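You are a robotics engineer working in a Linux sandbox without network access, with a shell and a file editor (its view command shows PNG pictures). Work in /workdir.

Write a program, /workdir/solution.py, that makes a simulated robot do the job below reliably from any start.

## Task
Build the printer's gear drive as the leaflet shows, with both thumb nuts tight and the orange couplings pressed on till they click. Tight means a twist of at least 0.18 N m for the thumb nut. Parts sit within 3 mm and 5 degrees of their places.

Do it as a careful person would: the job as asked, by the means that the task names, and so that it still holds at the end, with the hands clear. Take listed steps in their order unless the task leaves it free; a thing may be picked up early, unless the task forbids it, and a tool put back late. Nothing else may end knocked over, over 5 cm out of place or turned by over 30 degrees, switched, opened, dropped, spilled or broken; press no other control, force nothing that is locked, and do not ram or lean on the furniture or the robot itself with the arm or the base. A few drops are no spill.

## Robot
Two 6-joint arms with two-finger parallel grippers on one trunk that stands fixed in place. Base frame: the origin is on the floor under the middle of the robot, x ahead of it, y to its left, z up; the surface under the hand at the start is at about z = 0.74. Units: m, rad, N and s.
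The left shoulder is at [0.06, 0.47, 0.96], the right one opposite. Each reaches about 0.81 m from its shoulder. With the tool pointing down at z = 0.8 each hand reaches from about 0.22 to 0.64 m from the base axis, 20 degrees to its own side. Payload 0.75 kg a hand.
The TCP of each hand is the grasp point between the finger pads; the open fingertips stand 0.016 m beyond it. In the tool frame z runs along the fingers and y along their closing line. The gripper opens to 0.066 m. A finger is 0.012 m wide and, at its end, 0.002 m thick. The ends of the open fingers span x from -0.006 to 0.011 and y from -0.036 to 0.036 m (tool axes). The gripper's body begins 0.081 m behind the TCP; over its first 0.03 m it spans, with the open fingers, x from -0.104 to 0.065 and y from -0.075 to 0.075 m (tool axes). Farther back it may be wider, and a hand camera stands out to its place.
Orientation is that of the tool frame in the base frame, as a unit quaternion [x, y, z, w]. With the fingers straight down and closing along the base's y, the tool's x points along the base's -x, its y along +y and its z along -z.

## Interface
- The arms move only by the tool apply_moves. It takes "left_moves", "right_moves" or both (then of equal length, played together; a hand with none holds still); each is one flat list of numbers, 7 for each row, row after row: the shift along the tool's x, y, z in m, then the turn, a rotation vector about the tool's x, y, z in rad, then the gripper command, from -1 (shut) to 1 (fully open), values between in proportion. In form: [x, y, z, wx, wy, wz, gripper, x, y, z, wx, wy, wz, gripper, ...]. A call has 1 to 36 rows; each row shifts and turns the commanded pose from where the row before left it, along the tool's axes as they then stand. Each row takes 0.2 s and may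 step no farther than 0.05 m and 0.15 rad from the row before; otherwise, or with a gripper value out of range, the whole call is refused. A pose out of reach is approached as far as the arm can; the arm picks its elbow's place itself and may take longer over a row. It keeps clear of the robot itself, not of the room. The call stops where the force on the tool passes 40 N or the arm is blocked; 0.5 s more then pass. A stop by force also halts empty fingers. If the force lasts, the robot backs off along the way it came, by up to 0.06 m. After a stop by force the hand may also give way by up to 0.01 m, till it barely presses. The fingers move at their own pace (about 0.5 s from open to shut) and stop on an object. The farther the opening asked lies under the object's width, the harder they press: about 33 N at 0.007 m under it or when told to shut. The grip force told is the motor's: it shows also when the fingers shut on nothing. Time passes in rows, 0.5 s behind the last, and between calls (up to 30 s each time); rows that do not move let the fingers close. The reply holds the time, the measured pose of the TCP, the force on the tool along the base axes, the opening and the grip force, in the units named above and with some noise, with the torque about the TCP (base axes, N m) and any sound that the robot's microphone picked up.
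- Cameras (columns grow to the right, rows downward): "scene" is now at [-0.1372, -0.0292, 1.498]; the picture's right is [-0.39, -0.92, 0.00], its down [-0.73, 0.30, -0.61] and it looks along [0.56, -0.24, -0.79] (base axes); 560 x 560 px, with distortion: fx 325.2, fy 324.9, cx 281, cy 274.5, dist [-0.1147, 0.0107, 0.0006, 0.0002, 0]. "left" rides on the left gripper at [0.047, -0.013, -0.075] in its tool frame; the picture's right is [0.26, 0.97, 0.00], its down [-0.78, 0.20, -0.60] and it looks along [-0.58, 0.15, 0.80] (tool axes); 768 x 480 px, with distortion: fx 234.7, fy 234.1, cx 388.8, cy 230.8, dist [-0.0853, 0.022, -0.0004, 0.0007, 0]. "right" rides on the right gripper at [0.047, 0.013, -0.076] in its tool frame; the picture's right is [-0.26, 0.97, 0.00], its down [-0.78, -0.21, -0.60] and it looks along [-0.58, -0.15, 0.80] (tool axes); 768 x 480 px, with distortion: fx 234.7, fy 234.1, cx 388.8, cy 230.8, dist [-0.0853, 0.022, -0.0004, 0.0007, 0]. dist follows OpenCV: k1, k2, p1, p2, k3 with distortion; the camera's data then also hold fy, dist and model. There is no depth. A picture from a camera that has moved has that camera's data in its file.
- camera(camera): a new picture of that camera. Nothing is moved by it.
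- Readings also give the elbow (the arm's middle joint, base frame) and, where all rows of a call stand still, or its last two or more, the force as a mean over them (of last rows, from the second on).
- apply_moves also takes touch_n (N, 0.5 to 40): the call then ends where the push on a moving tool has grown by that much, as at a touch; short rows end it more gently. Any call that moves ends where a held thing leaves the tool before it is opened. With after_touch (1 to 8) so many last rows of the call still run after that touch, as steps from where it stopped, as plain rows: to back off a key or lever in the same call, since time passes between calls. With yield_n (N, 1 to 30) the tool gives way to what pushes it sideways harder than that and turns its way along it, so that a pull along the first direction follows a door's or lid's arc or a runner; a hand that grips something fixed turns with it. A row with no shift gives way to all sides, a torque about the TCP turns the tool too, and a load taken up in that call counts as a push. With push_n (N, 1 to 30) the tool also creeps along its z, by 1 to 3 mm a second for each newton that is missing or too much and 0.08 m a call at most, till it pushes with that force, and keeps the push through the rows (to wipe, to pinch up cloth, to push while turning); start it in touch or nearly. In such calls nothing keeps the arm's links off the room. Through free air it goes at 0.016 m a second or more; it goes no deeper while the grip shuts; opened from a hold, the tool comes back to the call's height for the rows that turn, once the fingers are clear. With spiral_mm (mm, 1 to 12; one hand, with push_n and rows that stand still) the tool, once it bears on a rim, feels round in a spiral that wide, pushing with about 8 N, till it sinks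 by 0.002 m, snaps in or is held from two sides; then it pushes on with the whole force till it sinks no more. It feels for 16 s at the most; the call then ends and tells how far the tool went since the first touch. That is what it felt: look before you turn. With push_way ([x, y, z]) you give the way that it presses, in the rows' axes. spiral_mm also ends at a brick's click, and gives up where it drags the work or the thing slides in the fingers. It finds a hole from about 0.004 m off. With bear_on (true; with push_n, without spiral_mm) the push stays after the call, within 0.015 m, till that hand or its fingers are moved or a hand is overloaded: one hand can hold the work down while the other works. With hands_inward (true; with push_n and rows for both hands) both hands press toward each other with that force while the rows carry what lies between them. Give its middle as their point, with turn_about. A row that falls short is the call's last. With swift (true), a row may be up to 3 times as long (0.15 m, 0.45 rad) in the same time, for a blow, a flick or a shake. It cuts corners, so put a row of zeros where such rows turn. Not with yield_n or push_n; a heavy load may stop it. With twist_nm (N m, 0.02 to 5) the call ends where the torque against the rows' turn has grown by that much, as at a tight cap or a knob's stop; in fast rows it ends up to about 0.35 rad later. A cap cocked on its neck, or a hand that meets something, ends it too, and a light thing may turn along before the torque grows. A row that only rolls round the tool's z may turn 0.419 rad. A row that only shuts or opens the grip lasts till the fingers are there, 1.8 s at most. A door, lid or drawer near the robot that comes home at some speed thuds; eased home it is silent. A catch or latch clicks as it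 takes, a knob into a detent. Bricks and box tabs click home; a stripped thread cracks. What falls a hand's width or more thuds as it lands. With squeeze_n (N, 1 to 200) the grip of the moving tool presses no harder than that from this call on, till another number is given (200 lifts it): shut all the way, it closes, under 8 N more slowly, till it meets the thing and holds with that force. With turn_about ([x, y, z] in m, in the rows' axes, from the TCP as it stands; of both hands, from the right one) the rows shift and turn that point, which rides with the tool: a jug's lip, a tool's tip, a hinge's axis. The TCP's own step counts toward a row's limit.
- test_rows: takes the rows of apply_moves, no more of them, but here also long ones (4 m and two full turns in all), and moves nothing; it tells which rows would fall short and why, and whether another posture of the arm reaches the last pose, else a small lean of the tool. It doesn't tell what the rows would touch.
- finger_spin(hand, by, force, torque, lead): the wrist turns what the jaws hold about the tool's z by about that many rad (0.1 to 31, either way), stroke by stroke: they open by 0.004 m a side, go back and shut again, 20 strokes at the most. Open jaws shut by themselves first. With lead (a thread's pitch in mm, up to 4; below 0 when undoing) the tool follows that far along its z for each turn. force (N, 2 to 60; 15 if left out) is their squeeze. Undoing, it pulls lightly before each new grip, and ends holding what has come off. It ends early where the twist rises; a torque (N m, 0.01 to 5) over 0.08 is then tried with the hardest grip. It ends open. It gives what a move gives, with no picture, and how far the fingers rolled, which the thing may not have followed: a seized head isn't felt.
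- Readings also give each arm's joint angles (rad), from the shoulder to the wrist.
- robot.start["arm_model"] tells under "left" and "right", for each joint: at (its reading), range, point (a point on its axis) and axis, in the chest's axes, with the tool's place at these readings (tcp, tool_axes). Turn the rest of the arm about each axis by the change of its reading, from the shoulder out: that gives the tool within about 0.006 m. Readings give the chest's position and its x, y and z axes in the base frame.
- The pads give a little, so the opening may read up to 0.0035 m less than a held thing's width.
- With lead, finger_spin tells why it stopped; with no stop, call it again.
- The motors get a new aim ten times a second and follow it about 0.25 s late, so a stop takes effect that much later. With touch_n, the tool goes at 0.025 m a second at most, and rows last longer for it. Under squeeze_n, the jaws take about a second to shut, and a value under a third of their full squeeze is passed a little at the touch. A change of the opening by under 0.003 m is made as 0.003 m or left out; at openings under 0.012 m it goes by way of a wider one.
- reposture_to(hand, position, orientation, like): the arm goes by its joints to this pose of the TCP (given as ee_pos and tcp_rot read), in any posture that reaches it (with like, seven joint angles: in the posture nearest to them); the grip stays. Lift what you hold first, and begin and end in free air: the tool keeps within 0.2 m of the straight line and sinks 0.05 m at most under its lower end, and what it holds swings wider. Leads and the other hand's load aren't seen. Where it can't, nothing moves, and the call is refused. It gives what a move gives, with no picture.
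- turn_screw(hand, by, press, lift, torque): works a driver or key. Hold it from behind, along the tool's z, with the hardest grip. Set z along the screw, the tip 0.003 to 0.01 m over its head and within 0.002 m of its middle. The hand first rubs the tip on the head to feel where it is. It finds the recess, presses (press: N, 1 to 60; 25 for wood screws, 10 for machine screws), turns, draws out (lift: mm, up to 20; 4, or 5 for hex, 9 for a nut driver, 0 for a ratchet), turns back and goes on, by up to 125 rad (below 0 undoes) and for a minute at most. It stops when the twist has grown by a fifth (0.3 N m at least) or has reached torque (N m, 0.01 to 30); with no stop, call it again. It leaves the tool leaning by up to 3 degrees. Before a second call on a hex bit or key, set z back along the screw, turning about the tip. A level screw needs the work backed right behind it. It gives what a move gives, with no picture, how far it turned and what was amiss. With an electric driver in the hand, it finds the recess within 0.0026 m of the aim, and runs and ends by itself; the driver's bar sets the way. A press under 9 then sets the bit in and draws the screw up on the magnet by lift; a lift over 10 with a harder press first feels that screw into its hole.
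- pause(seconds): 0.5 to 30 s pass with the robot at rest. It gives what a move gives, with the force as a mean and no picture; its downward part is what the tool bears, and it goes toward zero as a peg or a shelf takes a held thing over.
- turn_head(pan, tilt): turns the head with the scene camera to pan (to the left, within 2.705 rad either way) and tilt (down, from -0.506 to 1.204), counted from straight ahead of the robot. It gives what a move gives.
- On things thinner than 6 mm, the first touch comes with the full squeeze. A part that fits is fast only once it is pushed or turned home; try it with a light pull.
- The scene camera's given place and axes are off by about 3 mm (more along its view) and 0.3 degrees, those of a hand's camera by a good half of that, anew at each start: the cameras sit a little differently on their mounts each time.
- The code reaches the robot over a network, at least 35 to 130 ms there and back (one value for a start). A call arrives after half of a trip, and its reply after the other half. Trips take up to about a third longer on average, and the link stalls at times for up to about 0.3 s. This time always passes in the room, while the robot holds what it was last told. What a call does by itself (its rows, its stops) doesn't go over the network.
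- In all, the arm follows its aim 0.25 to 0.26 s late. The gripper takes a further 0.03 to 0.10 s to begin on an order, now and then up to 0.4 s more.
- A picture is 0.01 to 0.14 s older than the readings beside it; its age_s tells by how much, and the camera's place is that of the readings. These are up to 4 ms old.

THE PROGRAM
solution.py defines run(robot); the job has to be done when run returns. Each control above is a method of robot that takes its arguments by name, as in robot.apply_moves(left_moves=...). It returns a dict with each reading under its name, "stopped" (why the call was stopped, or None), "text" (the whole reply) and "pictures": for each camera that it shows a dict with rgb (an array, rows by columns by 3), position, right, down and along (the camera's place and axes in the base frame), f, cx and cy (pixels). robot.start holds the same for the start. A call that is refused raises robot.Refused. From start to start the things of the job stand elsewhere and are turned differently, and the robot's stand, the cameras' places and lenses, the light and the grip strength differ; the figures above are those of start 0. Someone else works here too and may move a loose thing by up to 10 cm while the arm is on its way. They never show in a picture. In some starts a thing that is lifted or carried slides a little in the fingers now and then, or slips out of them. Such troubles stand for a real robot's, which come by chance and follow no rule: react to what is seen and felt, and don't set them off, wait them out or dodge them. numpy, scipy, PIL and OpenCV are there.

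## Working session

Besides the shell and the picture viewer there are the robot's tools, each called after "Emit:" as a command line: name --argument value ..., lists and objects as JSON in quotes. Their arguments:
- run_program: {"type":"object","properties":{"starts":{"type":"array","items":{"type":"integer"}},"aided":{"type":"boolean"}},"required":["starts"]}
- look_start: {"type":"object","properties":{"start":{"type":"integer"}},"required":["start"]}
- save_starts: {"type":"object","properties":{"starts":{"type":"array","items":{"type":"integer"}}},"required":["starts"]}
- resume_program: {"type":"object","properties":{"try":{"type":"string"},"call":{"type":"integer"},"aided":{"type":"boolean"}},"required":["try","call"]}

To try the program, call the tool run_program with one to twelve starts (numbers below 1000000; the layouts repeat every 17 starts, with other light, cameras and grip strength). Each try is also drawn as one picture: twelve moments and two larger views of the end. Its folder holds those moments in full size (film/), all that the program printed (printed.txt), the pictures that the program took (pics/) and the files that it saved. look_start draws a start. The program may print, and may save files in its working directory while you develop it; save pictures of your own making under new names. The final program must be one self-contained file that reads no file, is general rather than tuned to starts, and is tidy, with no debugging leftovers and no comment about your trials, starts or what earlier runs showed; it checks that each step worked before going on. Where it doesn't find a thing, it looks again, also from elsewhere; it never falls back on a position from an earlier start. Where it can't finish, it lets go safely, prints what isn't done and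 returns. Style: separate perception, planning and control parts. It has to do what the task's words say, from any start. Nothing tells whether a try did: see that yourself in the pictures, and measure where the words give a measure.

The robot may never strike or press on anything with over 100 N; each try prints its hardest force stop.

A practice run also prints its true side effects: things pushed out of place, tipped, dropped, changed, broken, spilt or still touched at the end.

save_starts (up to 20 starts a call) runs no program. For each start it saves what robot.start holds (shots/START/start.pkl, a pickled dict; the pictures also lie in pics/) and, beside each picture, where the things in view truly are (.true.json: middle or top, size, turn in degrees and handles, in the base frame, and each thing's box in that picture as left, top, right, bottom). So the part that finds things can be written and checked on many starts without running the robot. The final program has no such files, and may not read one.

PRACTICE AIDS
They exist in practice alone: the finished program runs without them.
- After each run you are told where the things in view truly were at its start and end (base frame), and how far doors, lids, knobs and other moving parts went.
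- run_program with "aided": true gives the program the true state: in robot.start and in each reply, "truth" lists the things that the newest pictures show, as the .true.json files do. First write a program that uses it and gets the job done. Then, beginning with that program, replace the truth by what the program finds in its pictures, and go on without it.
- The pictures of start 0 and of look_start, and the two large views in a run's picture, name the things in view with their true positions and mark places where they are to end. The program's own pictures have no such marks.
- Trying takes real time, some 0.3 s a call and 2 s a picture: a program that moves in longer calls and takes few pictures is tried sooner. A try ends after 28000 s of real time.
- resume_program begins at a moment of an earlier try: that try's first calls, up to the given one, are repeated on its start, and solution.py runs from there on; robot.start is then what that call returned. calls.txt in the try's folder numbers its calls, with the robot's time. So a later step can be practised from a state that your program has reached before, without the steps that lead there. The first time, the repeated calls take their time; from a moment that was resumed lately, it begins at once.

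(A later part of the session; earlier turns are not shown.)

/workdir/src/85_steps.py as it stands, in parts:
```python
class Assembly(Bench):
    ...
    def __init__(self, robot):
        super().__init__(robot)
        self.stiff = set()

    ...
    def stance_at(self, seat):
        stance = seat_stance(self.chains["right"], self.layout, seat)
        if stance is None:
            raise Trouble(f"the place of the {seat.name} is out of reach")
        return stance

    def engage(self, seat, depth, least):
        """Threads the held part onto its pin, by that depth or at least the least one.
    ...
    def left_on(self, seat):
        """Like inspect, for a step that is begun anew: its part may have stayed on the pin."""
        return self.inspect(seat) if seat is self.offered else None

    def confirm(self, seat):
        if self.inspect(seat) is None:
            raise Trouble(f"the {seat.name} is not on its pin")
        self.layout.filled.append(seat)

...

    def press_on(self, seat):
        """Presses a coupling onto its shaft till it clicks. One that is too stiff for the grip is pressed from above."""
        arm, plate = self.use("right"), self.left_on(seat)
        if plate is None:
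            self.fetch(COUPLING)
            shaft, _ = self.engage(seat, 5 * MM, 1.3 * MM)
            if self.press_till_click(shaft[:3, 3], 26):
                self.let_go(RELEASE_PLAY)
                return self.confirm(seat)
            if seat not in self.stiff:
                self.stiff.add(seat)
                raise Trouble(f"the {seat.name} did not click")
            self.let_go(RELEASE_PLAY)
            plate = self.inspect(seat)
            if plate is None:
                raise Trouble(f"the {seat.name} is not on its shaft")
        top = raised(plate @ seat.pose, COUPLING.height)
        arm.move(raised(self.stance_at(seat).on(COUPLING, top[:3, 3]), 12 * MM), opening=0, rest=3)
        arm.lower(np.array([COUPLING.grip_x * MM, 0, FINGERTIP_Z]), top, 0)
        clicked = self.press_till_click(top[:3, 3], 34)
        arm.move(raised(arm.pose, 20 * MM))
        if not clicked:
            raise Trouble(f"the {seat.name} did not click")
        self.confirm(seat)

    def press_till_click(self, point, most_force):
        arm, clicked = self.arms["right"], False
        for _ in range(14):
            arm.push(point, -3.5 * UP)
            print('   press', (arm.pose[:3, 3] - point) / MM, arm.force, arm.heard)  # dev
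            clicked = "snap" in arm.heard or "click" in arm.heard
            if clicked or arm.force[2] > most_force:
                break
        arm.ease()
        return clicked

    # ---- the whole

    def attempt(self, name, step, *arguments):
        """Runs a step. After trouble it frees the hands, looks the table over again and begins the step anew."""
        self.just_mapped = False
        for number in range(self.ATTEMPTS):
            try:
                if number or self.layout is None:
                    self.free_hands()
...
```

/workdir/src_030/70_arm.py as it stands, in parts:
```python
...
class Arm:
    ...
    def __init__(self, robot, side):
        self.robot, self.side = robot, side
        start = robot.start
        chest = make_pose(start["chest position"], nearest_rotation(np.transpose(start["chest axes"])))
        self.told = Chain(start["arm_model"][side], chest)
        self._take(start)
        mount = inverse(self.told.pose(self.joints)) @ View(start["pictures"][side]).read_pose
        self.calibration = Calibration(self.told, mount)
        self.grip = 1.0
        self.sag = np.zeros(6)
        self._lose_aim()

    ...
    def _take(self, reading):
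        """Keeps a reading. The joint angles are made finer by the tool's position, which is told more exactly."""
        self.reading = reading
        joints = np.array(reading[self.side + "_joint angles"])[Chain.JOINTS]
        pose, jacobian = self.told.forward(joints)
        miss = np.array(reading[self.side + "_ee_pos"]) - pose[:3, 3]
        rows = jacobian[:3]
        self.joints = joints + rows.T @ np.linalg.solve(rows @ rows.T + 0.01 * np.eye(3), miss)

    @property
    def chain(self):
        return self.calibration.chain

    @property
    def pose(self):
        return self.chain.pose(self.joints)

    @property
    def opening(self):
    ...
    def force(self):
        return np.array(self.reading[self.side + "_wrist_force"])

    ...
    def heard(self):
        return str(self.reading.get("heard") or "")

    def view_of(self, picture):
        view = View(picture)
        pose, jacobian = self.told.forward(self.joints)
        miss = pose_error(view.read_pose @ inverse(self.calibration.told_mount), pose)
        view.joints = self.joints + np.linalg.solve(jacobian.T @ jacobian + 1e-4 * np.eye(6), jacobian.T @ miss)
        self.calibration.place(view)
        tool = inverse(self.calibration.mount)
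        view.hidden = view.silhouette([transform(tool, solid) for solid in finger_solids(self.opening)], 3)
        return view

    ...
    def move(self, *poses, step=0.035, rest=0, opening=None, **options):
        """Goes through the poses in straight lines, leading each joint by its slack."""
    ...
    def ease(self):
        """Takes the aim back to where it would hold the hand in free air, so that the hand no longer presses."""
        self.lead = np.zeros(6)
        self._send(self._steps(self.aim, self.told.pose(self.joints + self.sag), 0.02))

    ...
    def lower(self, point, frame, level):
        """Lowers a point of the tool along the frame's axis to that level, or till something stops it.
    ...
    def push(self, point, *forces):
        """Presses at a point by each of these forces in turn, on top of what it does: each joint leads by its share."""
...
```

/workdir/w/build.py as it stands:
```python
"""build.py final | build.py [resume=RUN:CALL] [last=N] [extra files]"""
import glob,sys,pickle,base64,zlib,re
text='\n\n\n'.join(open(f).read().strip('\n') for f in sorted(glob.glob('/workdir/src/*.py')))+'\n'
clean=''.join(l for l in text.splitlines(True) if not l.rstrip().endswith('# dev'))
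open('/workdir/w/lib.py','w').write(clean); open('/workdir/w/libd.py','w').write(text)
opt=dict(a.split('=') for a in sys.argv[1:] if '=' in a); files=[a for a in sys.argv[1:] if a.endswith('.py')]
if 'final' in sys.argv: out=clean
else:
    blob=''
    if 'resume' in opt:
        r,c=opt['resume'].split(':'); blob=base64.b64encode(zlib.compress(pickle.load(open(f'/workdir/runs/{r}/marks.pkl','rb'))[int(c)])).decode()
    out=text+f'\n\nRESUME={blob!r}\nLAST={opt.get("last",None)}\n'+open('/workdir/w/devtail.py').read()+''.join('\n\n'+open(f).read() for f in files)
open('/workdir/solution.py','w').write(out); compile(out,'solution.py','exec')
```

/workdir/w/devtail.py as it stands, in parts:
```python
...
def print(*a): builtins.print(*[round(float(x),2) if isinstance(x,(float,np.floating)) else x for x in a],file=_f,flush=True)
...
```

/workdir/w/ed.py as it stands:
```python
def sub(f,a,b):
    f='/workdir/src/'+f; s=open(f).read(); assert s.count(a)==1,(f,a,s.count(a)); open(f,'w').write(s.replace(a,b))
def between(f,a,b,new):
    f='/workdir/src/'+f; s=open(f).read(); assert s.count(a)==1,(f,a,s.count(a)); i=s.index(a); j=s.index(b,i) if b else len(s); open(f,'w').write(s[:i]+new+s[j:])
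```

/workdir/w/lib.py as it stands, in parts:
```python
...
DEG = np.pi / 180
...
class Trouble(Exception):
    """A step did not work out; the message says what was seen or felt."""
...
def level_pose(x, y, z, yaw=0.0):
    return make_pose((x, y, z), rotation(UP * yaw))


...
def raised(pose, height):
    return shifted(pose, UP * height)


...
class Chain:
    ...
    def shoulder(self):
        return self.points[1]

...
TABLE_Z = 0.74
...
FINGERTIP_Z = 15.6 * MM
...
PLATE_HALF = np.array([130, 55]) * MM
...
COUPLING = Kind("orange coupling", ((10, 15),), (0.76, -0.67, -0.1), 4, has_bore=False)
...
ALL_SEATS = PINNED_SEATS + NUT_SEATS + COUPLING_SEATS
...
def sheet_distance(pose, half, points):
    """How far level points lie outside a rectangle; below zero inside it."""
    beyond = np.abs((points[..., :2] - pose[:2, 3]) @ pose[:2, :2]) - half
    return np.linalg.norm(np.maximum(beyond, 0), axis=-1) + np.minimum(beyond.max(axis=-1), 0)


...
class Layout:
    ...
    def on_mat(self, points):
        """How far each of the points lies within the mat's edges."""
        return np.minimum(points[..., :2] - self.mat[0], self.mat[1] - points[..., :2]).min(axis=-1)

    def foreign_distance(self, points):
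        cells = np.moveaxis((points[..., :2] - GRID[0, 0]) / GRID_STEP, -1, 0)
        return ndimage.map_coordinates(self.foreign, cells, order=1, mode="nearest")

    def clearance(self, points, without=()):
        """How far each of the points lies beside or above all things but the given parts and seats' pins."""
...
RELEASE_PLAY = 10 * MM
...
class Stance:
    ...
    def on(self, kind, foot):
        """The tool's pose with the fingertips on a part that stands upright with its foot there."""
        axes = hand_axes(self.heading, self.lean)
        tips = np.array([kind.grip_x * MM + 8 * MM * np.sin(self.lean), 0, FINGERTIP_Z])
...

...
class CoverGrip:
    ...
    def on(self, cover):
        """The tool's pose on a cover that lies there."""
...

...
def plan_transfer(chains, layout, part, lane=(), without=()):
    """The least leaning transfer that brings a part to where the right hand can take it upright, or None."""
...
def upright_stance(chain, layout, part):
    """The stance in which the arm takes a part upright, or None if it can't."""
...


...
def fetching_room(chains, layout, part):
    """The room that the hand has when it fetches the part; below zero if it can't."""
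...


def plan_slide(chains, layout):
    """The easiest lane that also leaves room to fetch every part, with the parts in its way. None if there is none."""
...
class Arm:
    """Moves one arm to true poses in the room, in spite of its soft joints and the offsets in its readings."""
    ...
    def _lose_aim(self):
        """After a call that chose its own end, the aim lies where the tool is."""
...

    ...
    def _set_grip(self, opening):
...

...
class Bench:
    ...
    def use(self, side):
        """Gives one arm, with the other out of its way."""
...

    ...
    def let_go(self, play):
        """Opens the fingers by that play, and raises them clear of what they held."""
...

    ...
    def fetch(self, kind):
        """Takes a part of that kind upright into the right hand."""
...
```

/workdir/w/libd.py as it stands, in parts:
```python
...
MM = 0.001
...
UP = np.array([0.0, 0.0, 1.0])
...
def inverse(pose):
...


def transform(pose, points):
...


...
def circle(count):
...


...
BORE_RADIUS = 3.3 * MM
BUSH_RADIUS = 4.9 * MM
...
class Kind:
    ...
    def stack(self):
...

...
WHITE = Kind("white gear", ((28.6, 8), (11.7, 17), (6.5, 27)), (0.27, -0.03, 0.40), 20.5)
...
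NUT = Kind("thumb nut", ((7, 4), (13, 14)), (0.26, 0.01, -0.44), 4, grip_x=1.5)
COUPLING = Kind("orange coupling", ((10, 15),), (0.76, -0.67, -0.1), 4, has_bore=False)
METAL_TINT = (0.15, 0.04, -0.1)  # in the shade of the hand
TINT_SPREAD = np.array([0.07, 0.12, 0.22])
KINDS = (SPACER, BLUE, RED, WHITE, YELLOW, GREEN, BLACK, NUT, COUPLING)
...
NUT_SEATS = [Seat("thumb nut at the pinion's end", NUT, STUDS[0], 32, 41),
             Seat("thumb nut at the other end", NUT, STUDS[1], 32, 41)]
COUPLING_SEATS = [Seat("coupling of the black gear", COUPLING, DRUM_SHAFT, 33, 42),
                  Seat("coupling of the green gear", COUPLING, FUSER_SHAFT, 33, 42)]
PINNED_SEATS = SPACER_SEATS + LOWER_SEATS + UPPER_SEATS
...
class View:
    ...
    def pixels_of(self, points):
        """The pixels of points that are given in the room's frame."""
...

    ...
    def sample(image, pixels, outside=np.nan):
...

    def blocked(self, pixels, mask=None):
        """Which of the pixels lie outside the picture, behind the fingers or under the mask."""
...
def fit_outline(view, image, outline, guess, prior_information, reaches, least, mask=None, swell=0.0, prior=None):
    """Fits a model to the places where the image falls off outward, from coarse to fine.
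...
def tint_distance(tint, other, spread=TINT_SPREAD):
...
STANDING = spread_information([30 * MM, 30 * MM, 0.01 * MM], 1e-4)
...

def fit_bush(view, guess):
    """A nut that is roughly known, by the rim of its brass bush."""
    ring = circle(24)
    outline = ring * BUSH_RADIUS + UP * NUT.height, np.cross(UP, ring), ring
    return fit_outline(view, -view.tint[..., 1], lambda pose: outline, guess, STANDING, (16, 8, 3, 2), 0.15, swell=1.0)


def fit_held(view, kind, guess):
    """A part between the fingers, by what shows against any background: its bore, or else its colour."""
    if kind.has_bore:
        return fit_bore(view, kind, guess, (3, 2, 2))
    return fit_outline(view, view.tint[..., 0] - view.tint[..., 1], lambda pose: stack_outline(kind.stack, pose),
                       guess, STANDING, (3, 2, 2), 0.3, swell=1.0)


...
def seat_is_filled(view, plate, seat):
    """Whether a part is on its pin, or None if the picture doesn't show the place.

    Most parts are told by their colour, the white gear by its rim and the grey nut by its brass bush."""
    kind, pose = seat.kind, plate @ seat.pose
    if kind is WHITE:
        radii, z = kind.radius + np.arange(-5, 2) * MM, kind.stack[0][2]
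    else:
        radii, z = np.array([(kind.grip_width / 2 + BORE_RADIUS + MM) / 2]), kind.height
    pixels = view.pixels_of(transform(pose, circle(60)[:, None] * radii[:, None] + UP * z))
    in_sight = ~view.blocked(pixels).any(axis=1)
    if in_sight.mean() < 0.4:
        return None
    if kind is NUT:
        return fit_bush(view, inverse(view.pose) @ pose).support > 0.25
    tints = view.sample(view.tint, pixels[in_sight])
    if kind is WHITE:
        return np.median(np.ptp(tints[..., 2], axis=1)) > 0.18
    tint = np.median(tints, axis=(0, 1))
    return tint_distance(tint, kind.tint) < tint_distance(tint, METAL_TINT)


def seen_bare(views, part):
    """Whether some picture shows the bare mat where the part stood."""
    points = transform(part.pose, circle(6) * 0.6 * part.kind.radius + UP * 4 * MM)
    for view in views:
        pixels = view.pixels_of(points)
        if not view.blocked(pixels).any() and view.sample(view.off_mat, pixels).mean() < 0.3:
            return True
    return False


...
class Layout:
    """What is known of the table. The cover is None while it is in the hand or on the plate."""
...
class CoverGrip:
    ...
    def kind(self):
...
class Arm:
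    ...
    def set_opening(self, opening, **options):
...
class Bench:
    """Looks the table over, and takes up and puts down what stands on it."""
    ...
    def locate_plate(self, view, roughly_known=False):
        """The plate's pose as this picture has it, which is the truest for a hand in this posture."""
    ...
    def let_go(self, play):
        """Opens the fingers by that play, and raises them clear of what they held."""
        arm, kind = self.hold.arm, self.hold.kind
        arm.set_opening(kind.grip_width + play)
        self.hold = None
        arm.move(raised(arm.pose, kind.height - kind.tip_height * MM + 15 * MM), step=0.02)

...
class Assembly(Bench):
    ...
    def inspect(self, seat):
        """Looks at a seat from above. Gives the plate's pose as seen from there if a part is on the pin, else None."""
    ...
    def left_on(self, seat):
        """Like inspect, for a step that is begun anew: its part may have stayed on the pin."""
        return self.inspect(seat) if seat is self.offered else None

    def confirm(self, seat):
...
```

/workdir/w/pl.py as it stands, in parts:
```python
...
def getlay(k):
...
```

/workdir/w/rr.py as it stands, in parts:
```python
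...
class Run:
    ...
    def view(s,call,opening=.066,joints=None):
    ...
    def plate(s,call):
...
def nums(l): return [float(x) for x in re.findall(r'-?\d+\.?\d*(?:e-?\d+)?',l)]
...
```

```bash
cd /workdir/w; cat > e1.py <<'E'
from ed import *
between('50_parts.py','def fit_bush(view, guess):','def fit_held','''def fit_bush(view, guess, reaches=(16, 8, 3, 2)):
    """A nut, by the rim of its brass bush."""
    ring = circle(24)
    outline = ring * BUSH_RADIUS + UP * NUT.height, np.cross(UP, ring), ring
    return fit_outline(view, view.smooth[..., 0] - view.smooth[..., 2], lambda pose: outline, guess, STANDING,
                       reaches, 6, swell=1.0)


''')
sub('50_parts.py','''    """A part between the fingers, by what shows against any background: its bore, or else its colour."""
''','''    """A part between the fingers, by what shows against any background: its bush, its bore, or else its colour."""
    if kind is NUT:
        return fit_bush(view, guess, (4, 3, 2, 2))
''')
between('50_parts.py','    kind, pose = seat.kind, plate @ seat.pose\n','def seen_bare','''    kind, pose = seat.kind, plate @ seat.pose
    radii, z, colour = np.array([kind.grip_width / 2 + BORE_RADIUS + MM]) / 2, kind.height, kind.tint
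    if kind is WHITE:
        radii, z = kind.radius + np.arange(-5, 2) * MM, kind.stack[0][2]
    elif kind is NUT:
        pose = view.pose @ fit_bush(view, inverse(view.pose) @ pose).pose
        radii, colour = np.array([BORE_RADIUS + BUSH_RADIUS]) / 2, BRASS_TINT
    pixels = view.pixels_of(transform(pose, circle(60)[:, None] * radii[:, None] + UP * z))
    in_sight = ~view.blocked(pixels).any(axis=1)
    if in_sight.mean() < 0.4:
        return None
    tints = view.sample(view.tint, pixels[in_sight])
    if kind is WHITE:
        return np.median(np.ptp(tints[..., 2], axis=1)) > 0.18
    tint = np.median(tints, axis=(0, 1))
    print('   seat', tint, tint_distance(tint, colour), tint_distance(tint, METAL_TINT))  # dev
    return tint_distance(tint, colour) < tint_distance(tint, METAL_TINT)


''')
sub('30_model.py','METAL_TINT = (0.15, 0.04, -0.1)  # in the shade of the hand','METAL_TINT = (0.15, 0.04, -0.1)  # in the shade of the hand\nBRASS_TINT = (0.43, -0.55, -0.1)')
sub('80_job.py','''        arm, kind = self.hold.arm, self.hold.kind
        arm.set_opening(kind.grip_width + play)
        self.hold = None
''','''        arm, kind, self.hold = self.hold.arm, self.hold.kind, None
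        arm.set_opening(kind.grip_width + play)
''')
sub('85_steps.py','''        return self.inspect(seat) if seat is self.offered else None
''','''        missing = not any(part.kind is seat.kind for part in self.layout.parts)
        return self.inspect(seat) if missing or seat is self.offered else None
''')
E
python3 e1.py; python3 build.py; cat > ft3.py <<'E'
from rr import *
import libd, io, contextlib
from multiprocessing import Pool
def one(name):
    out=[]
    r=Run(name); ms=sorted(r.marks)
    extra=[609,655,703,751] if name=='030_start508' else []
    for m in ms+extra:
        L=r.marks[m if m in ms else ms[-1]]['layout']
        if not L or not L['filled']: continue
        c=max(k for k in r.files if k<=m); v=r.view(c,.04)
        lay=Layout(L['plate'],None,[],[SN[n] for n in L['filled']],L['covered'])
        b=Bench.__new__(Bench); b.layout=lay; b.hold=None
        with contextlib.redirect_stdout(io.StringIO()):
            try: plate=b.locate_plate(v)
            except Trouble: continue
        for seat in (NUT_SEATS+COUPLING_SEATS if L['covered'] else PINNED_SEATS):
            if np.linalg.norm((plate@seat.pose-v.pose)[:3,3])>.2: continue
            s=io.StringIO()
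            with contextlib.redirect_stdout(s): f=seat_is_filled(v,plate,seat)
            x=nums(s.getvalue())
            if f is not None: out.append((seat.kind.name,name,c,seat.name in L['filled'],f,x[-1]-x[-2] if x else 0))
    return out
if __name__=='__main__':
    names=[os.path.basename(d) for p in('026','027','030') for d in glob.glob(f'/workdir/runs/{p}_*')]
    res=sum(Pool(2).map(one,names),[])
    for k in KINDS:
        for f in(True,False):
            h=[r for r in res if r[0]==k.name and r[3]==f]
            if h: print(k.name,f,len(h),'wrong',sum(r[4]!=f for r in h),np.percentile([r[5] for r in h],[0,5,50,95,100]),[r[1:3] for r in h if r[4]!=f][:3])
E
python3 ft3.py
```

```text
brass spacer True 238 wrong 26 [-3.33 -2.1   4.4   5.21  5.45] [('026_start314', 257), ('026_start316', 360), ('026_start315', 546)]
blue gear True 215 wrong 0 [0.   0.96 2.6  3.32 3.67] []
blue gear False 30 wrong 0 [-4.2  -4.13 -3.81 -3.35 -3.14] []
red gear True 185 wrong 4 [-4.65  4.53  9.75 10.75 10.94] [('026_start306', 447), ('027_start407', 396), ('027_start408', 475)]
red gear False 50 wrong 0 [-9.38 -9.28 -8.3  -7.26 -6.73] []
white gear True 104 wrong 0 [0. 0. 0. 0. 0.] []
white gear False 79 wrong 0 [0. 0. 0. 0. 0.] []
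yellow gear True 210 wrong 0 [1.22 4.31 5.96 6.4  6.43] []
yellow gear False 255 wrong 0 [-5.41 -4.79 -3.28 -2.05 -1.57] []
green gear True 64 wrong 0 [2.46 3.44 4.64 5.   5.01] []
green gear False 132 wrong 0 [-4.89 -4.85 -4.41 -3.58 -3.23] []
black gear True 36 wrong 0 [2.12 2.46 3.05 3.4  3.42] []
black gear False 196 wrong 0 [-3.28 -3.08 -2.72 -1.98 -1.05] []
thumb nut True 139 wrong 0 [3.56 4.11 5.59 6.23 6.31] []
thumb nut False 5 wrong 0 [-4.93 -4.89 -4.71 -4.66 -4.66] []
orange coupling True 105 wrong 0 [ 4.65  7.55 10.19 10.46 10.48] []
orange coupling False 192 wrong 0 [-8.9  -8.57 -7.31 -6.48 -5.8 ] []
```

```bash
cd /workdir/w; cat > e1.py <<'E'
from ed import *
between('85_steps.py','    def press_on(self, seat):','    # ---- the whole','''    def press_on(self, seat):
        """Presses a coupling onto its shaft till it clicks. One that is too stiff for the grip is pressed from above."""
        if seat not in self.clicked and self.left_on(seat) is None:
            self.fetch(COUPLING)
            shaft, _ = self.engage(seat, 5 * MM, 1.3 * MM)
            self.press_till_click(seat, shaft[:3, 3], 26)
            if seat not in self.clicked and seat not in self.stiff:
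                self.stiff.add(seat)
                raise Trouble(f"the {seat.name} did not click")
            self.let_go(RELEASE_PLAY)
        if seat not in self.clicked:
            self.press_from_above(seat)
        self.confirm(seat)

    def press_from_above(self, seat):
        arm, plate = self.use("right"), self.inspect(seat)
        if plate is None:
            raise Trouble(f"the {seat.name} is not on its shaft")
        top = raised(plate @ seat.pose, COUPLING.height)
        arm.move(raised(self.stance_at(seat).on(COUPLING, top[:3, 3]), 12 * MM), opening=0, rest=3)
        arm.lower(np.array([COUPLING.grip_x * MM, 0, FINGERTIP_Z]), top, 0)
        self.press_till_click(seat, top[:3, 3], 34)
        arm.move(raised(arm.pose, 20 * MM))
        if seat not in self.clicked:
            raise Trouble(f"the {seat.name} did not click")

    def press_till_click(self, seat, point, most_force):
        arm = self.arms["right"]
        before = arm.clicks
        try:
            for _ in range(14):
                arm.push(point, -3.5 * UP)
                print('   press', (arm.pose[:3, 3] - point) / MM, arm.force, arm.clicks)  # dev
                if arm.clicks > before or arm.force[2] > most_force:
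                    break
            arm.ease()
        finally:
            if arm.clicks > before:
                self.clicked.add(seat)
                if self.hold:
                    self.hold.refuge = None

''')
sub('85_steps.py','self.stiff = set()','self.stiff, self.clicked = set(), set()')
between('70_arm.py','    @property\n    def heard(self):','    def view_of','')
sub('70_arm.py','''        self.reading = reading
''','''        self.reading = reading
        self.clicks += any(sound in str(reading.get("heard")) for sound in ("snap", "click"))
''')
sub('70_arm.py','''        self._take(start)
''','''        self.clicks = 0
        self._take(start)
''')
E
python3 e1.py; python3 build.py; cd ..; grep -h HEARD runs/0[23]*/out.txt | awk '{$2="";print}' | sort | uniq -c; cat > w/mv.py <<'E'
from rr import *
for d in sorted(glob.glob('/workdir/runs/0[23]*/out.txt')):
    L=open(d).read().split('\n')
    for i,l in enumerate(L):
        if 'not where it' in l and 'plate is' not in l:
            prev=[x for x in L[:i] if x.startswith(' pick') or x.startswith(' take')][-1]
            lay=[x for x in L[i:] if x.startswith('layout')]
            kind='cover' if 'take' in prev else [k.name for k in KINDS if k.name in prev][0]
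            nxt=[x for x in L[i:] if (x.startswith(' pick') or x.startswith(' take')) and kind in x]
            if not nxt or not lay: print(d[14:26],kind,'none'); continue
            a,b,p=np.array(nums(prev)[:2]),np.array(nums(nxt[0])[:2]),nums(lay[0])
            P=level_pose(p[0]*MM,p[1]*MM,0,p[2]*DEG)
            print(d[14:26],kind,a,b,round(np.linalg.norm(a-b)),'to plate',round(sheet_distance(P,PLATE_HALF,a*MM)/MM),round(sheet_distance(P,PLATE_HALF,b*MM)/MM))
E
cd w; python3 mv.py
```

```text
     98 HEARD  snap
     21 HEARD  thud
022_start212 white gear [331.08  27.89] [332.14  29.62] 2 to plate 178 179
022_start212 white gear [332.14  29.62] [332.22  29.37] 0 to plate 179 178
022_start212 white gear [332.22  29.37] [332.47  29.25] 0 to plate 178 178
022_start212 white gear [332.47  29.25] [332.26  29.29] 0 to plate 178 178
022_start212 white gear [332.26  29.29] [332.13  29.37] 0 to plate 178 178
022_start212 white gear none
022_start213 orange coupling [ 409.99 -446.81] [ 474.01 -416.92] 71 to plate 185 164
023_start300 yellow gear [ 519.24 -347.03] [ 453.35 -339.24] 66 to plate 39 32
023_start306 white gear [295.93 156.61] [354.52 170.89] 60 to plate 336 338
023_start307 yellow gear [ 567.64 -415.02] [ 615.7  -460.49] 66 to plate 52 109
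026_start300 yellow gear [ 519.08 -347.38] [ 430.17 -345.16] 89 to plate 39 40
026_start306 black gear [ 293.29 -561.92] [ 367.58 -618.61] 93 to plate 201 208
026_start312 white gear [269.33  49.54] [274.86 120.1 ] 71 to plate 275 330
026_start318 red gear [ 455.08 -290.43] [ 400.36 -325.79] 65 to plate 55 98
027_start408 white gear [296.59 155.25] [325.84 234.12] 84 to plate 336 407
027_start409 cover [ 396. -228.] [ 404. -288.] 61 to plate 88 64
027_start409 cover [ 404. -288.] [ 408. -292.] 6 to plate 95 91
027_start410 blue gear [ 279.87 -160.4 ] [ 285.35 -225.37] 65 to plate 168 149
027_start411 yellow gear [260.28  49.15] [310.34  67.43] 53 to plate 196 188
030_start409 yellow gear [ 567.56 -415.14] [ 600. -336.] 86 to plate 53 29
030_start509 orange coupling [290.24 218.39] [359.76 145.95] 100 to plate 374 277
030_start510 red gear [ 585.94 -490.49] [ 500.99 -537.09] 97 to plate 99 125
031_start312 black gear none
031_start506 yellow gear none
032_start508 orange coupling none
```

```bash
cd /workdir/w; cat > pm.py <<'E'
import sys; sys.path.insert(0,'/workdir/w')
from pl import *
import copy as cp
from multiprocessing import Pool
def moved(L,p,rng):
    for _ in range(50):
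        a=rng.uniform(0,2*np.pi); q=p.place+rng.uniform(.05,.1)*np.array([np.cos(a),np.sin(a)]); P=np.r_[q,TABLE_Z]
        if L.clearance(P[None],[p])[0]>p.kind.radius+.01 and L.on_mat(P)>p.kind.radius and q[0]<.67 and L.foreign_distance(P[None])[0]>p.kind.radius+.01: return q
def one(k):
    rng=np.random.default_rng(k); ch,L=getlay(k); out=[]; n=0
    lane,way=plan_slide(ch,L)
    for p in way: p.place=plan_transfer(ch,L,p,lane).spot[:2]
    if lane: L.plate=lane[-1]
    for seat in ALL_SEATS:
        if seat is NUT_SEATS[0]: L.cover=None; L.covered=True
        p=max([p for p in L.parts if p.kind is seat.kind],key=lambda p:upright_stance(ch['right'],L,p) is not None); keep=p.place
        for _ in range(6):
            q=moved(L,p,rng)
            if q is None: continue
            p.place=q; n+=1
            if fetching_room(ch,L,p)<0: out.append((k,p.kind.name,np.round(keep*1e3),np.round(q*1e3),'plate',round(sheet_distance(L.plate,PLATE_HALF,q)*1e3),'room',round(L.clearance(np.r_[q,TABLE_Z][None],[p])[0]*1e3-p.kind.radius*1e3),[round(np.linalg.norm(q-c.shoulder[:2])*1e3) for c in ch.values()]))
            p.place=keep
        L.parts.remove(p); L.filled.append(seat)
    return n,out
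if __name__=='__main__':
    res=Pool(2).map(one,range(17)); print(sum(r[0] for r in res))
    for r in res:
        for o in r[1]: print(*o)
E
time python3 pm.py
```

```text
1326
4 thumb nut [629. -70.] [629.  -7.] plate 147 room 30 [732, 739]
4 thumb nut [629. -70.] [628.  11.] plate 162 room 31 [743, 726]
9 black gear [ 273. -465.] [ 182. -435.] plate 225 room 10 [124, 913]
9 thumb nut [185.  56.] [173.  -6.] plate 141 room 22 [477, 489]
11 orange coupling [632. -73.] [669. -16.] plate 171 room 25 [769, 781]
12 thumb nut [596.  38.] [636.   7.] plate 147 room 15 [745, 745]
real	2m30.601s
user	4m58.234s
sys	0m0.079s
```

```bash
cd /workdir; cat > w/x_fault.py <<'E'
import random
_send0=Arm._send; _rnd=random.Random(); _state=dict(next=None)
def _send(self,aims,**o):
    import inspect
    if _state['next'] is None:
        _rnd.seed(SEED+int(abs(self.robot.start['right_ee_pos'][0])*1e5)); _state['next']=_calls[0]+_rnd.randrange(55,600)
    r=_send0(self,aims,**o)
    st=[f.function for f in inspect.stack(0)]
    if 'survey' in st or 'withdraw' in st: _state['next']+=2
    elif self.grip==-1 and st[1]=='move' and st[2] in('pick_up','take_cover') and _rnd.random()<(.12 if st[2]=='pick_up' else .5):
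        w=self.opening; self._set_grip(w+.008); _send0(self,[self.aim]); self.grip=-1; _send0(self,[self.aim]); self._lose_aim()
        raise Trouble('DROPPED in '+'<'.join(st[1:st.index('attempt')]))
    elif _calls[0]>_state['next']:
        late=any(s in st for s in('put_on_cover','screw_on','press_on'))
        _state['next']=_calls[0]+_rnd.randrange(10,90 if late else 250); self._lose_aim()
        raise Trouble('INJECTED in '+'<'.join(st[1:st.index('attempt')] if 'attempt' in st else st[1:4]))
    return r
Arm._send=_send
SEED=2
E
python3 w/build.py w/x_fault.py
```

```text
(no output)
```

Emit:
run_program --starts '[508,502,504,506,509,510]' --aided true

```text
start 508: the program ran to its end; ended at 1681 s after 1315 calls; force stops 0; side effects: none; picture: runs/033_start508/film.png
truly, at the start (base frame, m): drive plate middle [0.5, -0.13, 0.778], turned -90.0 degrees; white double gear middle [0.371, 0.082, 0.753], turned 176.0 degrees; black drum gear middle [0.379, -0.41, 0.749], turned 40.0 degrees; yellow idler gear middle [0.489, 0.192, 0.749], turned -142.0 degrees; tall blue gear middle [0.302, -0.339, 0.753], turned 143.0 degrees; red double gear middle [0.323, -0.543, 0.753], turned 163.0 degrees; green fuser gear middle [0.609, -0.081, 0.749], turned 68.0 degrees; yellow idler gear middle [0.442, -0.294, 0.749], turned -7.0 degrees; gear cover middle [0.341, -0.135, 0.745], turned -80.0 degrees; brass spacer middle [0.364, 0.298, 0.755], turned -12.0 degrees; brass spacer middle [0.58, -0.419, 0.755], turned 50.0 degrees; thumb nut middle [0.553, 0.082, 0.747], turned 32.0 degrees; drive coupling middle [0.403, 0.165, 0.749], turned 102.0 degrees; thumb nut middle [0.556, -0.503, 0.747], turned -70.0 degrees; drive coupling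 middle [0.533, -0.306, 0.749], turned 78.0 degrees
truly, at the end (base frame, m): drive plate middle [0.472, -0.224, 0.778], turned -85.0 degrees; white double gear middle [0.466, -0.154, 0.789], turned 147.0 degrees; black drum gear middle [0.457, -0.188, 0.794], turned 81.0 degrees; green fuser gear middle [0.467, -0.294, 0.794], turned 42.0 degrees; gear cover middle [0.472, -0.225, 0.809], turned -85.0 degrees; brass spacer middle [0.469, -0.338, 0.789], turned 35.0 degrees; thumb nut middle [0.398, -0.022, 0.747], turned 17.0 degrees; drive coupling middle [0.403, 0.165, 0.749], turned 102.0 degrees; thumb nut middle [0.476, -0.111, 0.813], turned -82.0 degrees; drive coupling middle [0.593, -0.318, 0.749], turned 25.0 degrees; gear chart middle [0.731, -0.537, 0.816], turned -87.0 degrees

start 502: the program ran to its end; ended at 1509 s after 1164 calls; force stops 0; side effects: none; picture: runs/033_start502/film.png
truly, at the start (base frame, m): drive plate middle [0.414, -0.101, 0.778], turned -87.0 degrees; white double gear middle [0.314, 0.209, 0.753], turned 132.0 degrees; black drum gear middle [0.275, -0.465, 0.749], turned 0.0 degrees; yellow idler gear middle [0.514, 0.045, 0.749], turned 37.0 degrees; tall blue gear middle [0.507, -0.093, 0.753], turned 157.0 degrees; red double gear middle [0.259, -0.331, 0.753], turned 3.0 degrees; green fuser gear middle [0.411, 0.118, 0.749], turned 75.0 degrees; yellow idler gear middle [0.431, -0.343, 0.749], turned -157.0 degrees; gear cover middle [0.243, -0.146, 0.745], turned -83.0 degrees; brass spacer middle [0.326, 0.044, 0.755], turned 119.0 degrees; brass spacer middle [0.313, -0.393, 0.755], turned -162.0 degrees; drive coupling middle [0.329, 0.306, 0.749], turned 107.0 degrees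; thumb nut middle [0.376, -0.296, 0.747], turned 180.0 degrees; drive coupling middle [0.41, -0.448, 0.749], turned 93.0 degrees; leaflet middle [0.679, -0.084, 0.873], turned -89.0 degrees
truly, at the end (base frame, m): drive plate middle [0.367, -0.137, 0.778], turned -91.0 degrees; white double gear middle [0.367, -0.066, 0.789], turned -177.0 degrees; black drum gear middle [0.355, -0.099, 0.794], turned 47.0 degrees; yellow idler gear middle [0.386, -0.225, 0.794], turned -56.0 degrees; red double gear middle [0.381, -0.184, 0.789], turned 16.0 degrees; green fuser gear middle [0.354, -0.206, 0.794], turned 154.0 degrees; yellow idler gear middle [0.384, -0.125, 0.794], turned -127.0 degrees; gear cover middle [0.366, -0.137, 0.809], turned -91.0 degrees; brass spacer middle [0.382, -0.024, 0.789], turned 112.0 degrees; brass spacer middle [0.352, -0.249, 0.789], turned -140.0 degrees; thumb nut middle [0.258, -0.04, 0.747], turned 71.0 degrees; drive coupling middle [0.329, 0.306, 0.749], turned 107.0 degrees; thumb nut middle [0.381, -0.024, 0.813], turned -116.0 degrees; drive coupling middle [0.41, -0.448, 0.749], turned 93.0 degrees; gear chart middle [0.662, -0.497, 0.816], turned -97.0 degrees

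start 504: the program ran to its end; ended at 1801 s after 1405 calls; force stops 0; side effects: none; picture: runs/033_start504/film.png
truly, at the start (base frame, m): drive plate middle [0.5, -0.18, 0.778], turned -90.0 degrees; white double gear middle [0.32, 0.101, 0.753], turned -41.0 degrees; black drum gear middle [0.405, -0.616, 0.749], turned 59.0 degrees; yellow idler gear middle [0.452, -0.01, 0.749], turned 164.0 degrees; tall blue gear middle [0.394, -0.356, 0.753], turned 81.0 degrees; red double gear middle [0.499, -0.43, 0.753], turned -44.0 degrees; green fuser gear middle [0.604, -0.23, 0.749], turned -50.0 degrees; yellow idler gear middle [0.518, -0.348, 0.749], turned 77.0 degrees; gear cover middle [0.325, -0.112, 0.745], turned -77.0 degrees; brass spacer middle [0.477, 0.097, 0.755], turned -179.0 degrees; brass spacer middle [0.603, -0.363, 0.755], turned 20.0 degrees; thumb nut middle [0.474, 0.045, 0.747], turned -96.0 degrees; drive coupling middle [0.632, -0.075, 0.749], turned -59.0 degrees; thumb nut middle [0.528, -0.511, 0.747], turned 126.0 degrees; drive coupling middle [0.299, -0.41, 0.749], turned 85.0 degrees
truly, at the end (base frame, m): drive plate middle [0.464, -0.242, 0.778], turned -91.0 degrees; white double gear middle [0.465, -0.171, 0.789], turned -70.0 degrees; black drum gear middle [0.452, -0.204, 0.794], turned 121.0 degrees; green fuser gear middle [0.452, -0.311, 0.794], turned -62.0 degrees; gear cover middle [0.464, -0.242, 0.809], turned -91.0 degrees; brass spacer middle [0.479, -0.129, 0.789], turned 65.0 degrees; thumb nut middle [0.474, 0.045, 0.747], turned -96.0 degrees; drive coupling middle [0.632, -0.075, 0.749], turned -59.0 degrees; thumb nut middle [0.478, -0.129, 0.813], turned 96.0 degrees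; drive coupling middle [0.299, -0.41, 0.749], turned 85.0 degrees; gear chart middle [0.714, -0.588, 0.816], turned -105.0 degrees

start 506: the program ran to its end; ended at 1528 s after 1113 calls; force stops 0; side effects: none; picture: runs/033_start506/film.png
truly, at the start (base frame, m): drive plate middle [0.499, -0.271, 0.778], turned 90.0 degrees; white double gear middle [0.299, 0.098, 0.753], turned -46.0 degrees; black drum gear middle [0.39, -0.59, 0.749], turned 161.0 degrees; yellow idler gear middle [0.411, 0.186, 0.749], turned -158.0 degrees; tall blue gear middle [0.38, -0.311, 0.753], turned -34.0 degrees; red double gear middle [0.276, -0.391, 0.753], turned 149.0 degrees; green fuser gear middle [0.377, -0.115, 0.749], turned 112.0 degrees; yellow idler gear middle [0.505, -0.479, 0.749], turned -144.0 degrees; gear cover middle [0.257, -0.197, 0.745], turned -85.0 degrees; brass spacer middle [0.348, 0.194, 0.755], turned -17.0 degrees; brass spacer middle [0.323, -0.318, 0.755], turned 53.0 degrees; thumb nut middle [0.375, -0.251, 0.747], turned 124.0 degrees; drive coupling middle [0.364, 0.035, 0.749], turned 178.0 degrees; thumb nut middle [0.471, -0.536, 0.747], turned -164.0 degrees; drive coupling middle [0.474, -0.588, 0.749], turned -10.0 degrees; leaflet middle [0.727, -0.2, 0.873], turned -88.0 degrees
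truly, at the end (base frame, m): drive plate middle [0.494, -0.272, 0.778], turned 90.0 degrees; white double gear middle [0.494, -0.342, 0.789], turned -57.0 degrees; yellow idler gear middle [0.474, -0.184, 0.794], turned 111.0 degrees; red double gear middle [0.479, -0.225, 0.789], turned 148.0 degrees; yellow idler gear middle [0.476, -0.284, 0.794], turned -94.0 degrees; gear cover middle [0.494, -0.272, 0.809], turned 89.0 degrees; thumb nut middle [0.508, -0.159, 0.813], turned 63.0 degrees; drive coupling middle [0.364, 0.035, 0.749], turned 178.0 degrees; thumb nut middle [0.48, -0.385, 0.813], turned -151.0 degrees; drive coupling middle [0.474, -0.588, 0.749], turned -10.0 degrees; leaflet middle [0.727, -0.2, 0.873], turned -88.0 degrees

start 509: the program ran to its end; ended at 2541 s after 1911 calls; force stops 0; side effects: none; picture: runs/033_start509/film.png
truly, at the start (base frame, m): drive plate middle [0.522, -0.229, 0.778], turned -61.0 degrees; white double gear middle [0.438, 0.142, 0.753], turned -145.0 degrees; black drum gear middle [0.604, -0.485, 0.749], turned 81.0 degrees; yellow idler gear middle [0.467, -0.005, 0.749], turned -146.0 degrees; tall blue gear middle [0.525, -0.573, 0.753], turned -50.0 degrees; red double gear middle [0.525, -0.454, 0.753], turned -10.0 degrees; green fuser gear middle [0.544, -0.009, 0.749], turned 28.0 degrees; yellow idler gear middle [0.437, -0.606, 0.749], turned -143.0 degrees; gear cover middle [0.328, -0.172, 0.745], turned -81.0 degrees; brass spacer middle [0.535, 0.045, 0.755], turned 2.0 degrees; brass spacer middle [0.528, -0.395, 0.755], turned -143.0 degrees; thumb nut middle [0.403, 0.03, 0.747], turned 100.0 degrees; drive coupling middle [0.291, 0.217, 0.749], turned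 67.0 degrees; thumb nut middle [0.423, -0.471, 0.747], turned 102.0 degrees; drive coupling middle [0.331, -0.36, 0.749], turned -98.0 degrees
truly, at the end (base frame, m): drive plate middle [0.516, -0.232, 0.778], turned -63.0 degrees; white double gear middle [0.484, -0.169, 0.789], turned -160.0 degrees; black drum gear middle [0.488, -0.204, 0.794], turned 86.0 degrees; green fuser gear middle [0.538, -0.298, 0.794], turned 4.0 degrees; gear cover middle [0.516, -0.232, 0.809], turned -63.0 degrees; brass spacer middle [0.476, -0.125, 0.789], turned -167.0 degrees; thumb nut middle [0.556, -0.338, 0.813], turned 36.0 degrees; drive coupling middle [0.284, 0.047, 0.749], turned 56.0 degrees; thumb nut middle [0.477, -0.125, 0.813], turned 99.0 degrees; drive coupling middle [0.489, -0.204, 0.816], turned -93.0 degrees; gear chart middle [0.764, -0.565, 0.816], turned -107.0 degrees

start 510: the program ran to its end; ended at 1800 s after 1368 calls; force stops 0; side effects: none; picture: runs/033_start510/film.png
truly, at the start (base frame, m): drive plate middle [0.464, -0.285, 0.778], turned -78.0 degrees; white double gear middle [0.297, 0.155, 0.753], turned -144.0 degrees; black drum gear middle [0.294, -0.563, 0.749], turned 157.0 degrees; yellow idler gear middle [0.449, 0.1, 0.749], turned 86.0 degrees; tall blue gear middle [0.392, -0.651, 0.753], turned 91.0 degrees; red double gear middle [0.586, -0.49, 0.753], turned 102.0 degrees; green fuser gear middle [0.501, -0.059, 0.749], turned -156.0 degrees; yellow idler gear middle [0.462, -0.459, 0.749], turned 85.0 degrees; gear cover middle [0.325, -0.264, 0.745], turned -87.0 degrees; brass spacer middle [0.49, 0.092, 0.755], turned 125.0 degrees; brass spacer middle [0.329, -0.068, 0.755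], turned 129.0 degrees; thumb nut middle [0.339, 0.086, 0.747], turned -6.0 degrees; drive coupling middle [0.416, -0.111, 0.749], turned 46.0 degrees; thumb nut middle [0.244, -0.285, 0.747], turned 0.0 degrees; drive coupling middle [0.269, -0.625, 0.749], turned -152.0 degrees
truly, at the end (base frame, m): drive plate middle [0.459, -0.282, 0.778], turned -78.0 degrees; white double gear middle [0.444, -0.213, 0.789], turned -43.0 degrees; black drum gear middle [0.44, -0.248, 0.794], turned -119.0 degrees; yellow idler gear middle [0.498, -0.363, 0.794], turned 38.0 degrees; red double gear middle [0.484, -0.325, 0.789], turned 137.0 degrees; green fuser gear middle [0.463, -0.352, 0.794], turned 172.0 degrees; yellow idler gear middle [0.474, -0.266, 0.794], turned -153.0 degrees; gear cover middle [0.459, -0.282, 0.809], turned -78.0 degrees; brass spacer middle [0.471, -0.395, 0.789], turned 57.0 degrees; brass spacer middle [0.448, -0.168, 0.789], turned 113.0 degrees; thumb nut middle [0.471, -0.395, 0.813], turned -99.0 degrees; drive coupling middle [0.439, -0.248, 0.815], turned -28.0 degrees; thumb nut middle [0.448, -0.169, 0.813], turned -174.0 degrees; drive coupling middle [0.463, -0.352, 0.816], turned -104.0 degrees; gear chart middle [0.746, -0.611, 0.816], turned -97.0 degrees; leaflet middle [0.735, -0.213, 0.873], turned -91.0 degrees
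```

```bash
cd /workdir; python3 w/sum.py 033 | cut -c1-170
```

```text
033_start502 snaps 0 ['MARK 1164']
  @209 L173 white gear: INJECTED in move<put_down<bring_near<fetch<set_on_pin
  @289 L209 white gear: DROPPED in move<pick_up<fetch<set_on_pin
  @459 L326 green gear: INJECTED in move<let_go<put_down<bring_near<fetch<set_on_pin
  @568 L409 cover: the right arm stopped in row 2 (right hand): the held thing left the tool; the commanded pose is now the measured one
  @652 L449 cover: DROPPED in move<take_cover<fetch_cover<put_on_cover
  @707 L495 cover: INJECTED in set_opening<let_go<rub_cover_home<lay_cover<put_on_cover
  @769 L529 left thumb nut: DROPPED in move<pick_up<fetch<screw_on<screw_on_next
  @769 L531 left thumb nut: INJECTED in ease<free_hands
  @863 L600 left thumb nut: INJECTED in set_opening<wind_back<screw_on<screw_on_next
  @908 L627 left thumb nut: INJECTED in set_opening<close_on<screw_on<screw_on_next
  @1012 L696 right thumb nut: INJECTED in set_opening<close_on<pick_up<bring_near<fetch<screw_on<screw_on_next
  @1012 L698 right thumb nut: the right arm did not follow its aim
  @1012 L700 right thumb nut: the right arm did not follow its aim
  @1012 L702 right thumb nut: the right arm did not follow its aim
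  @1100 L746 right thumb nut: INJECTED in move<lower<lower<feel_length<engage<screw_on<screw_on_next
  @1157 L772 right thumb nut: INJECTED in move<close_on<pick_up<fetch<screw_on<screw_on_next
  @1157 L774 Stopped: right thumb nut failed 6 times. Not done: right thumb nut; coupling of the black gear; coupling of the green gear.
033_start504 snaps 0 ['MARK 1405']
  @138 L84 spacer at the pinion's end: DROPPED in move<pick_up<fetch<set_on_pin
  @328 L228 white gear: INJECTED in move<settle<close_on<pick_up<bring_near<fetch<set_on_pin
  @374 L255 white gear: DROPPED in move<pick_up<bring_near<fetch<set_on_pin
  @425 L280 white gear: INJECTED in move<settle<close_on<pick_up<bring_near<fetch<set_on_pin
  @497 L315 white gear: DROPPED in move<pick_up<fetch<set_on_pin
  @652 L431 green gear: DROPPED in move<pick_up<bring_near<fetch<set_on_pin
  @758 L493 black gear: INJECTED in move<pick_up<fetch<set_on_pin
  @851 L556 cover: DROPPED in move<take_cover<fetch_cover<put_on_cover
  @905 L587 cover: DROPPED in move<take_cover<fetch_cover<put_on_cover
  @995 L655 left thumb nut: INJECTED in move<feel_length<engage<screw_on<screw_on_next
  @1062 L685 left thumb nut: DROPPED in move<pick_up<fetch<screw_on<screw_on_next
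  @1114 L714 left thumb nut: INJECTED in move<travel<engage<screw_on<screw_on_next
  @1221 L786 left thumb nut: INJECTED in nudge<regrip_nut<screw_on<screw_on_next
  @1334 L861 left thumb nut: INJECTED in nudge<regrip_nut<screw_on<screw_on_next
  @1390 L901 left thumb nut: INJECTED in set_opening<let_go<screw_on<screw_on_next
  @1390 L903 Stopped: left thumb nut failed 6 times. Not done: left thumb nut; right thumb nut; coupling of the black gear; coupling of the green gear.
033_start506 snaps 0 ['MARK 1113']
  @133 L96 blue gear: the blue gear is not where it was seen
  @552 L435 left thumb nut: INJECTED in ease<nip_nut<screw_on<screw_on_next
  @608 L463 left thumb nut: INJECTED in roll<screw_on<screw_on_next
  @669 L499 left thumb nut: INJECTED in roll<nip_nut<screw_on<screw_on_next
  @792 L581 right thumb nut: INJECTED in set_opening<regrip_nut<screw_on<screw_on_next
  @835 L607 right thumb nut: INJECTED in move<settle<close_on<screw_on<screw_on_next
  @922 L666 right thumb nut: INJECTED in roll<wind_back<screw_on<screw_on_next
  @982 L704 right thumb nut: INJECTED in roll<nip_nut<screw_on<screw_on_next
  @1043 L736 right thumb nut: INJECTED in nudge<regrip_nut<screw_on<screw_on_next
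  @1099 L774 right thumb nut: INJECTED in push<nip_nut<screw_on<screw_on_next
  @1099 L776 Stopped: right thumb nut failed 6 times. Not done: right thumb nut; coupling of the black gear; coupling of the green gear.
033_start508 snaps 0 ['MARK 1315']
  @155 L95 spacer at the pinion's end: DROPPED in move<pick_up<fetch<set_on_pin
  @207 L124 spacer at the pinion's end: DROPPED in move<pick_up<fetch<set_on_pin
  @257 L153 spacer at the pinion's end: DROPPED in move<pick_up<fetch<set_on_pin
  @330 L205 spacer at the other end: INJECTED in move<travel<park<use<pick_up<bring_near<fetch<set_on_pin
  @367 L232 spacer at the other end: INJECTED in move<put_down<bring_near<fetch<set_on_pin
  @568 L358 white gear: INJECTED in move<pick_up<fetch<set_on_pin
  @750 L480 green gear: INJECTED in move<settle<close_on<pick_up<fetch<set_on_pin
  @926 L623 left thumb nut: INJECTED in roll<wind_back<screw_on<screw_on_next
  @1037 L700 right thumb nut: INJECTED in move<pick_up<bring_near<fetch<screw_on<screw_on_next
  @1094 L726 right thumb nut: INJECTED in move<close_on<pick_up<bring_near<fetch<screw_on<screw_on_next
  @1134 L753 right thumb nut: DROPPED in move<pick_up<bring_near<fetch<screw_on<screw_on_next
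  @1182 L778 right thumb nut: INJECTED in move<close_on<pick_up<bring_near<fetch<screw_on<screw_on_next
  @1223 L805 right thumb nut: INJECTED in move<put_down<bring_near<fetch<screw_on<screw_on_next
  @1307 L841 right thumb nut: DROPPED in move<pick_up<fetch<screw_on<screw_on_next
  @1307 L843 Stopped: right thumb nut failed 6 times. Not done: right thumb nut; coupling of the black gear; coupling of the green gear.
033_start509 snaps 1 ['MARK 1911']
  @112 L73 spacer at the other end: DROPPED in move<pick_up<fetch<set_on_pin
  @112 L75 spacer at the other end: INJECTED in ease<free_hands
  @278 L195 white gear: DROPPED in move<pick_up<fetch<set_on_pin
  @427 L307 green gear: DROPPED in move<pick_up<bring_near<fetch<set_on_pin
  @427 L309 green gear: INJECTED in ease<free_hands
  @496 L340 green gear: INJECTED in move<close_on<pick_up<fetch<set_on_pin
  @550 L382 green gear: INJECTED in move<set_on_pin
  @695 L496 cover: INJECTED in push<rub_cover_home<lay_cover<put_on_cover
  @785 L550 left thumb nut: DROPPED in move<pick_up<fetch<screw_on<screw_on_next
  @837 L590 left thumb nut: INJECTED in move<feel_length<engage<screw_on<screw_on_next
  @910 L631 left thumb nut: INJECTED in move<lower<lower<engage<screw_on<screw_on_next
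  @982 L683 left thumb nut: INJECTED in set_opening<wind_back<screw_on<screw_on_next
  @1098 L759 left thumb nut: INJECTED in roll<nip_nut<screw_on<screw_on_next
  @1179 L806 right thumb nut: INJECTED in move<settle<close_on<pick_up<bring_near<fetch<screw_on<screw_on_next
  @1290 L877 right thumb nut: INJECTED in set_opening<regrip_nut<screw_on<screw_on_next
  @1374 L938 right thumb nut: INJECTED in push<nip_nut<screw_on<screw_on_next
  @1432 L973 right thumb nut: INJECTED in set_opening<regrip_nut<screw_on<screw_on_next
  @1521 L1054 coupling of the black gear: INJECTED in move<let_go<press_on
  @1589 L1087 coupling of the green gear: INJECTED in move<travel<check_spot<bring_near<fetch<press_on
  @1645 L1112 coupling of the green gear: the orange coupling is not where it was seen
  @1719 L1150 coupling of the green gear: INJECTED in move<feel_length<engage<press_on
  @1783 L1193 coupling of the green gear: INJECTED in move<lower<lower<engage<press_on
  @1856 L1223 coupling of the green gear: DROPPED in move<pick_up<fetch<press_on
  @1899 L1249 coupling of the green gear: INJECTED in set_opening<close_on<pick_up<fetch<press_on
  @1899 L1251 Stopped: coupling of the green gear failed 6 times. Not done: coupling of the green gear.
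033_start510 snaps 2 ['MARK 1368']
  @116 L74 spacer at the other end: DROPPED in move<pick_up<fetch<set_on_pin
  @471 L340 cover: DROPPED in move<take_cover<fetch_cover<put_on_cover
  @560 L409 left thumb nut: INJECTED in move<lower<lower<feel_length<engage<screw_on<screw_on_next
  @652 L464 left thumb nut: INJECTED in set_opening<regrip_nut<screw_on<screw_on_next
  @766 L543 right thumb nut: INJECTED in move<travel<park<use<pick_up<bring_near<fetch<screw_on<screw_on_next
  @863 L603 right thumb nut: INJECTED in set_opening<regrip_nut<screw_on<screw_on_next
  @973 L683 right thumb nut: INJECTED in set_opening<wind_back<screw_on<screw_on_next
  @1058 L746 coupling of the black gear: INJECTED in move<lower<lower<engage<press_on
  @1121 L772 coupling of the black gear: INJECTED in move<close_on<pick_up<fetch<press_on
  @1166 L801 coupling of the black gear: DROPPED in move<pick_up<fetch<press_on
  @1260 L881 coupling of the green gear: INJECTED in move<lower<lower<engage<press_on
```

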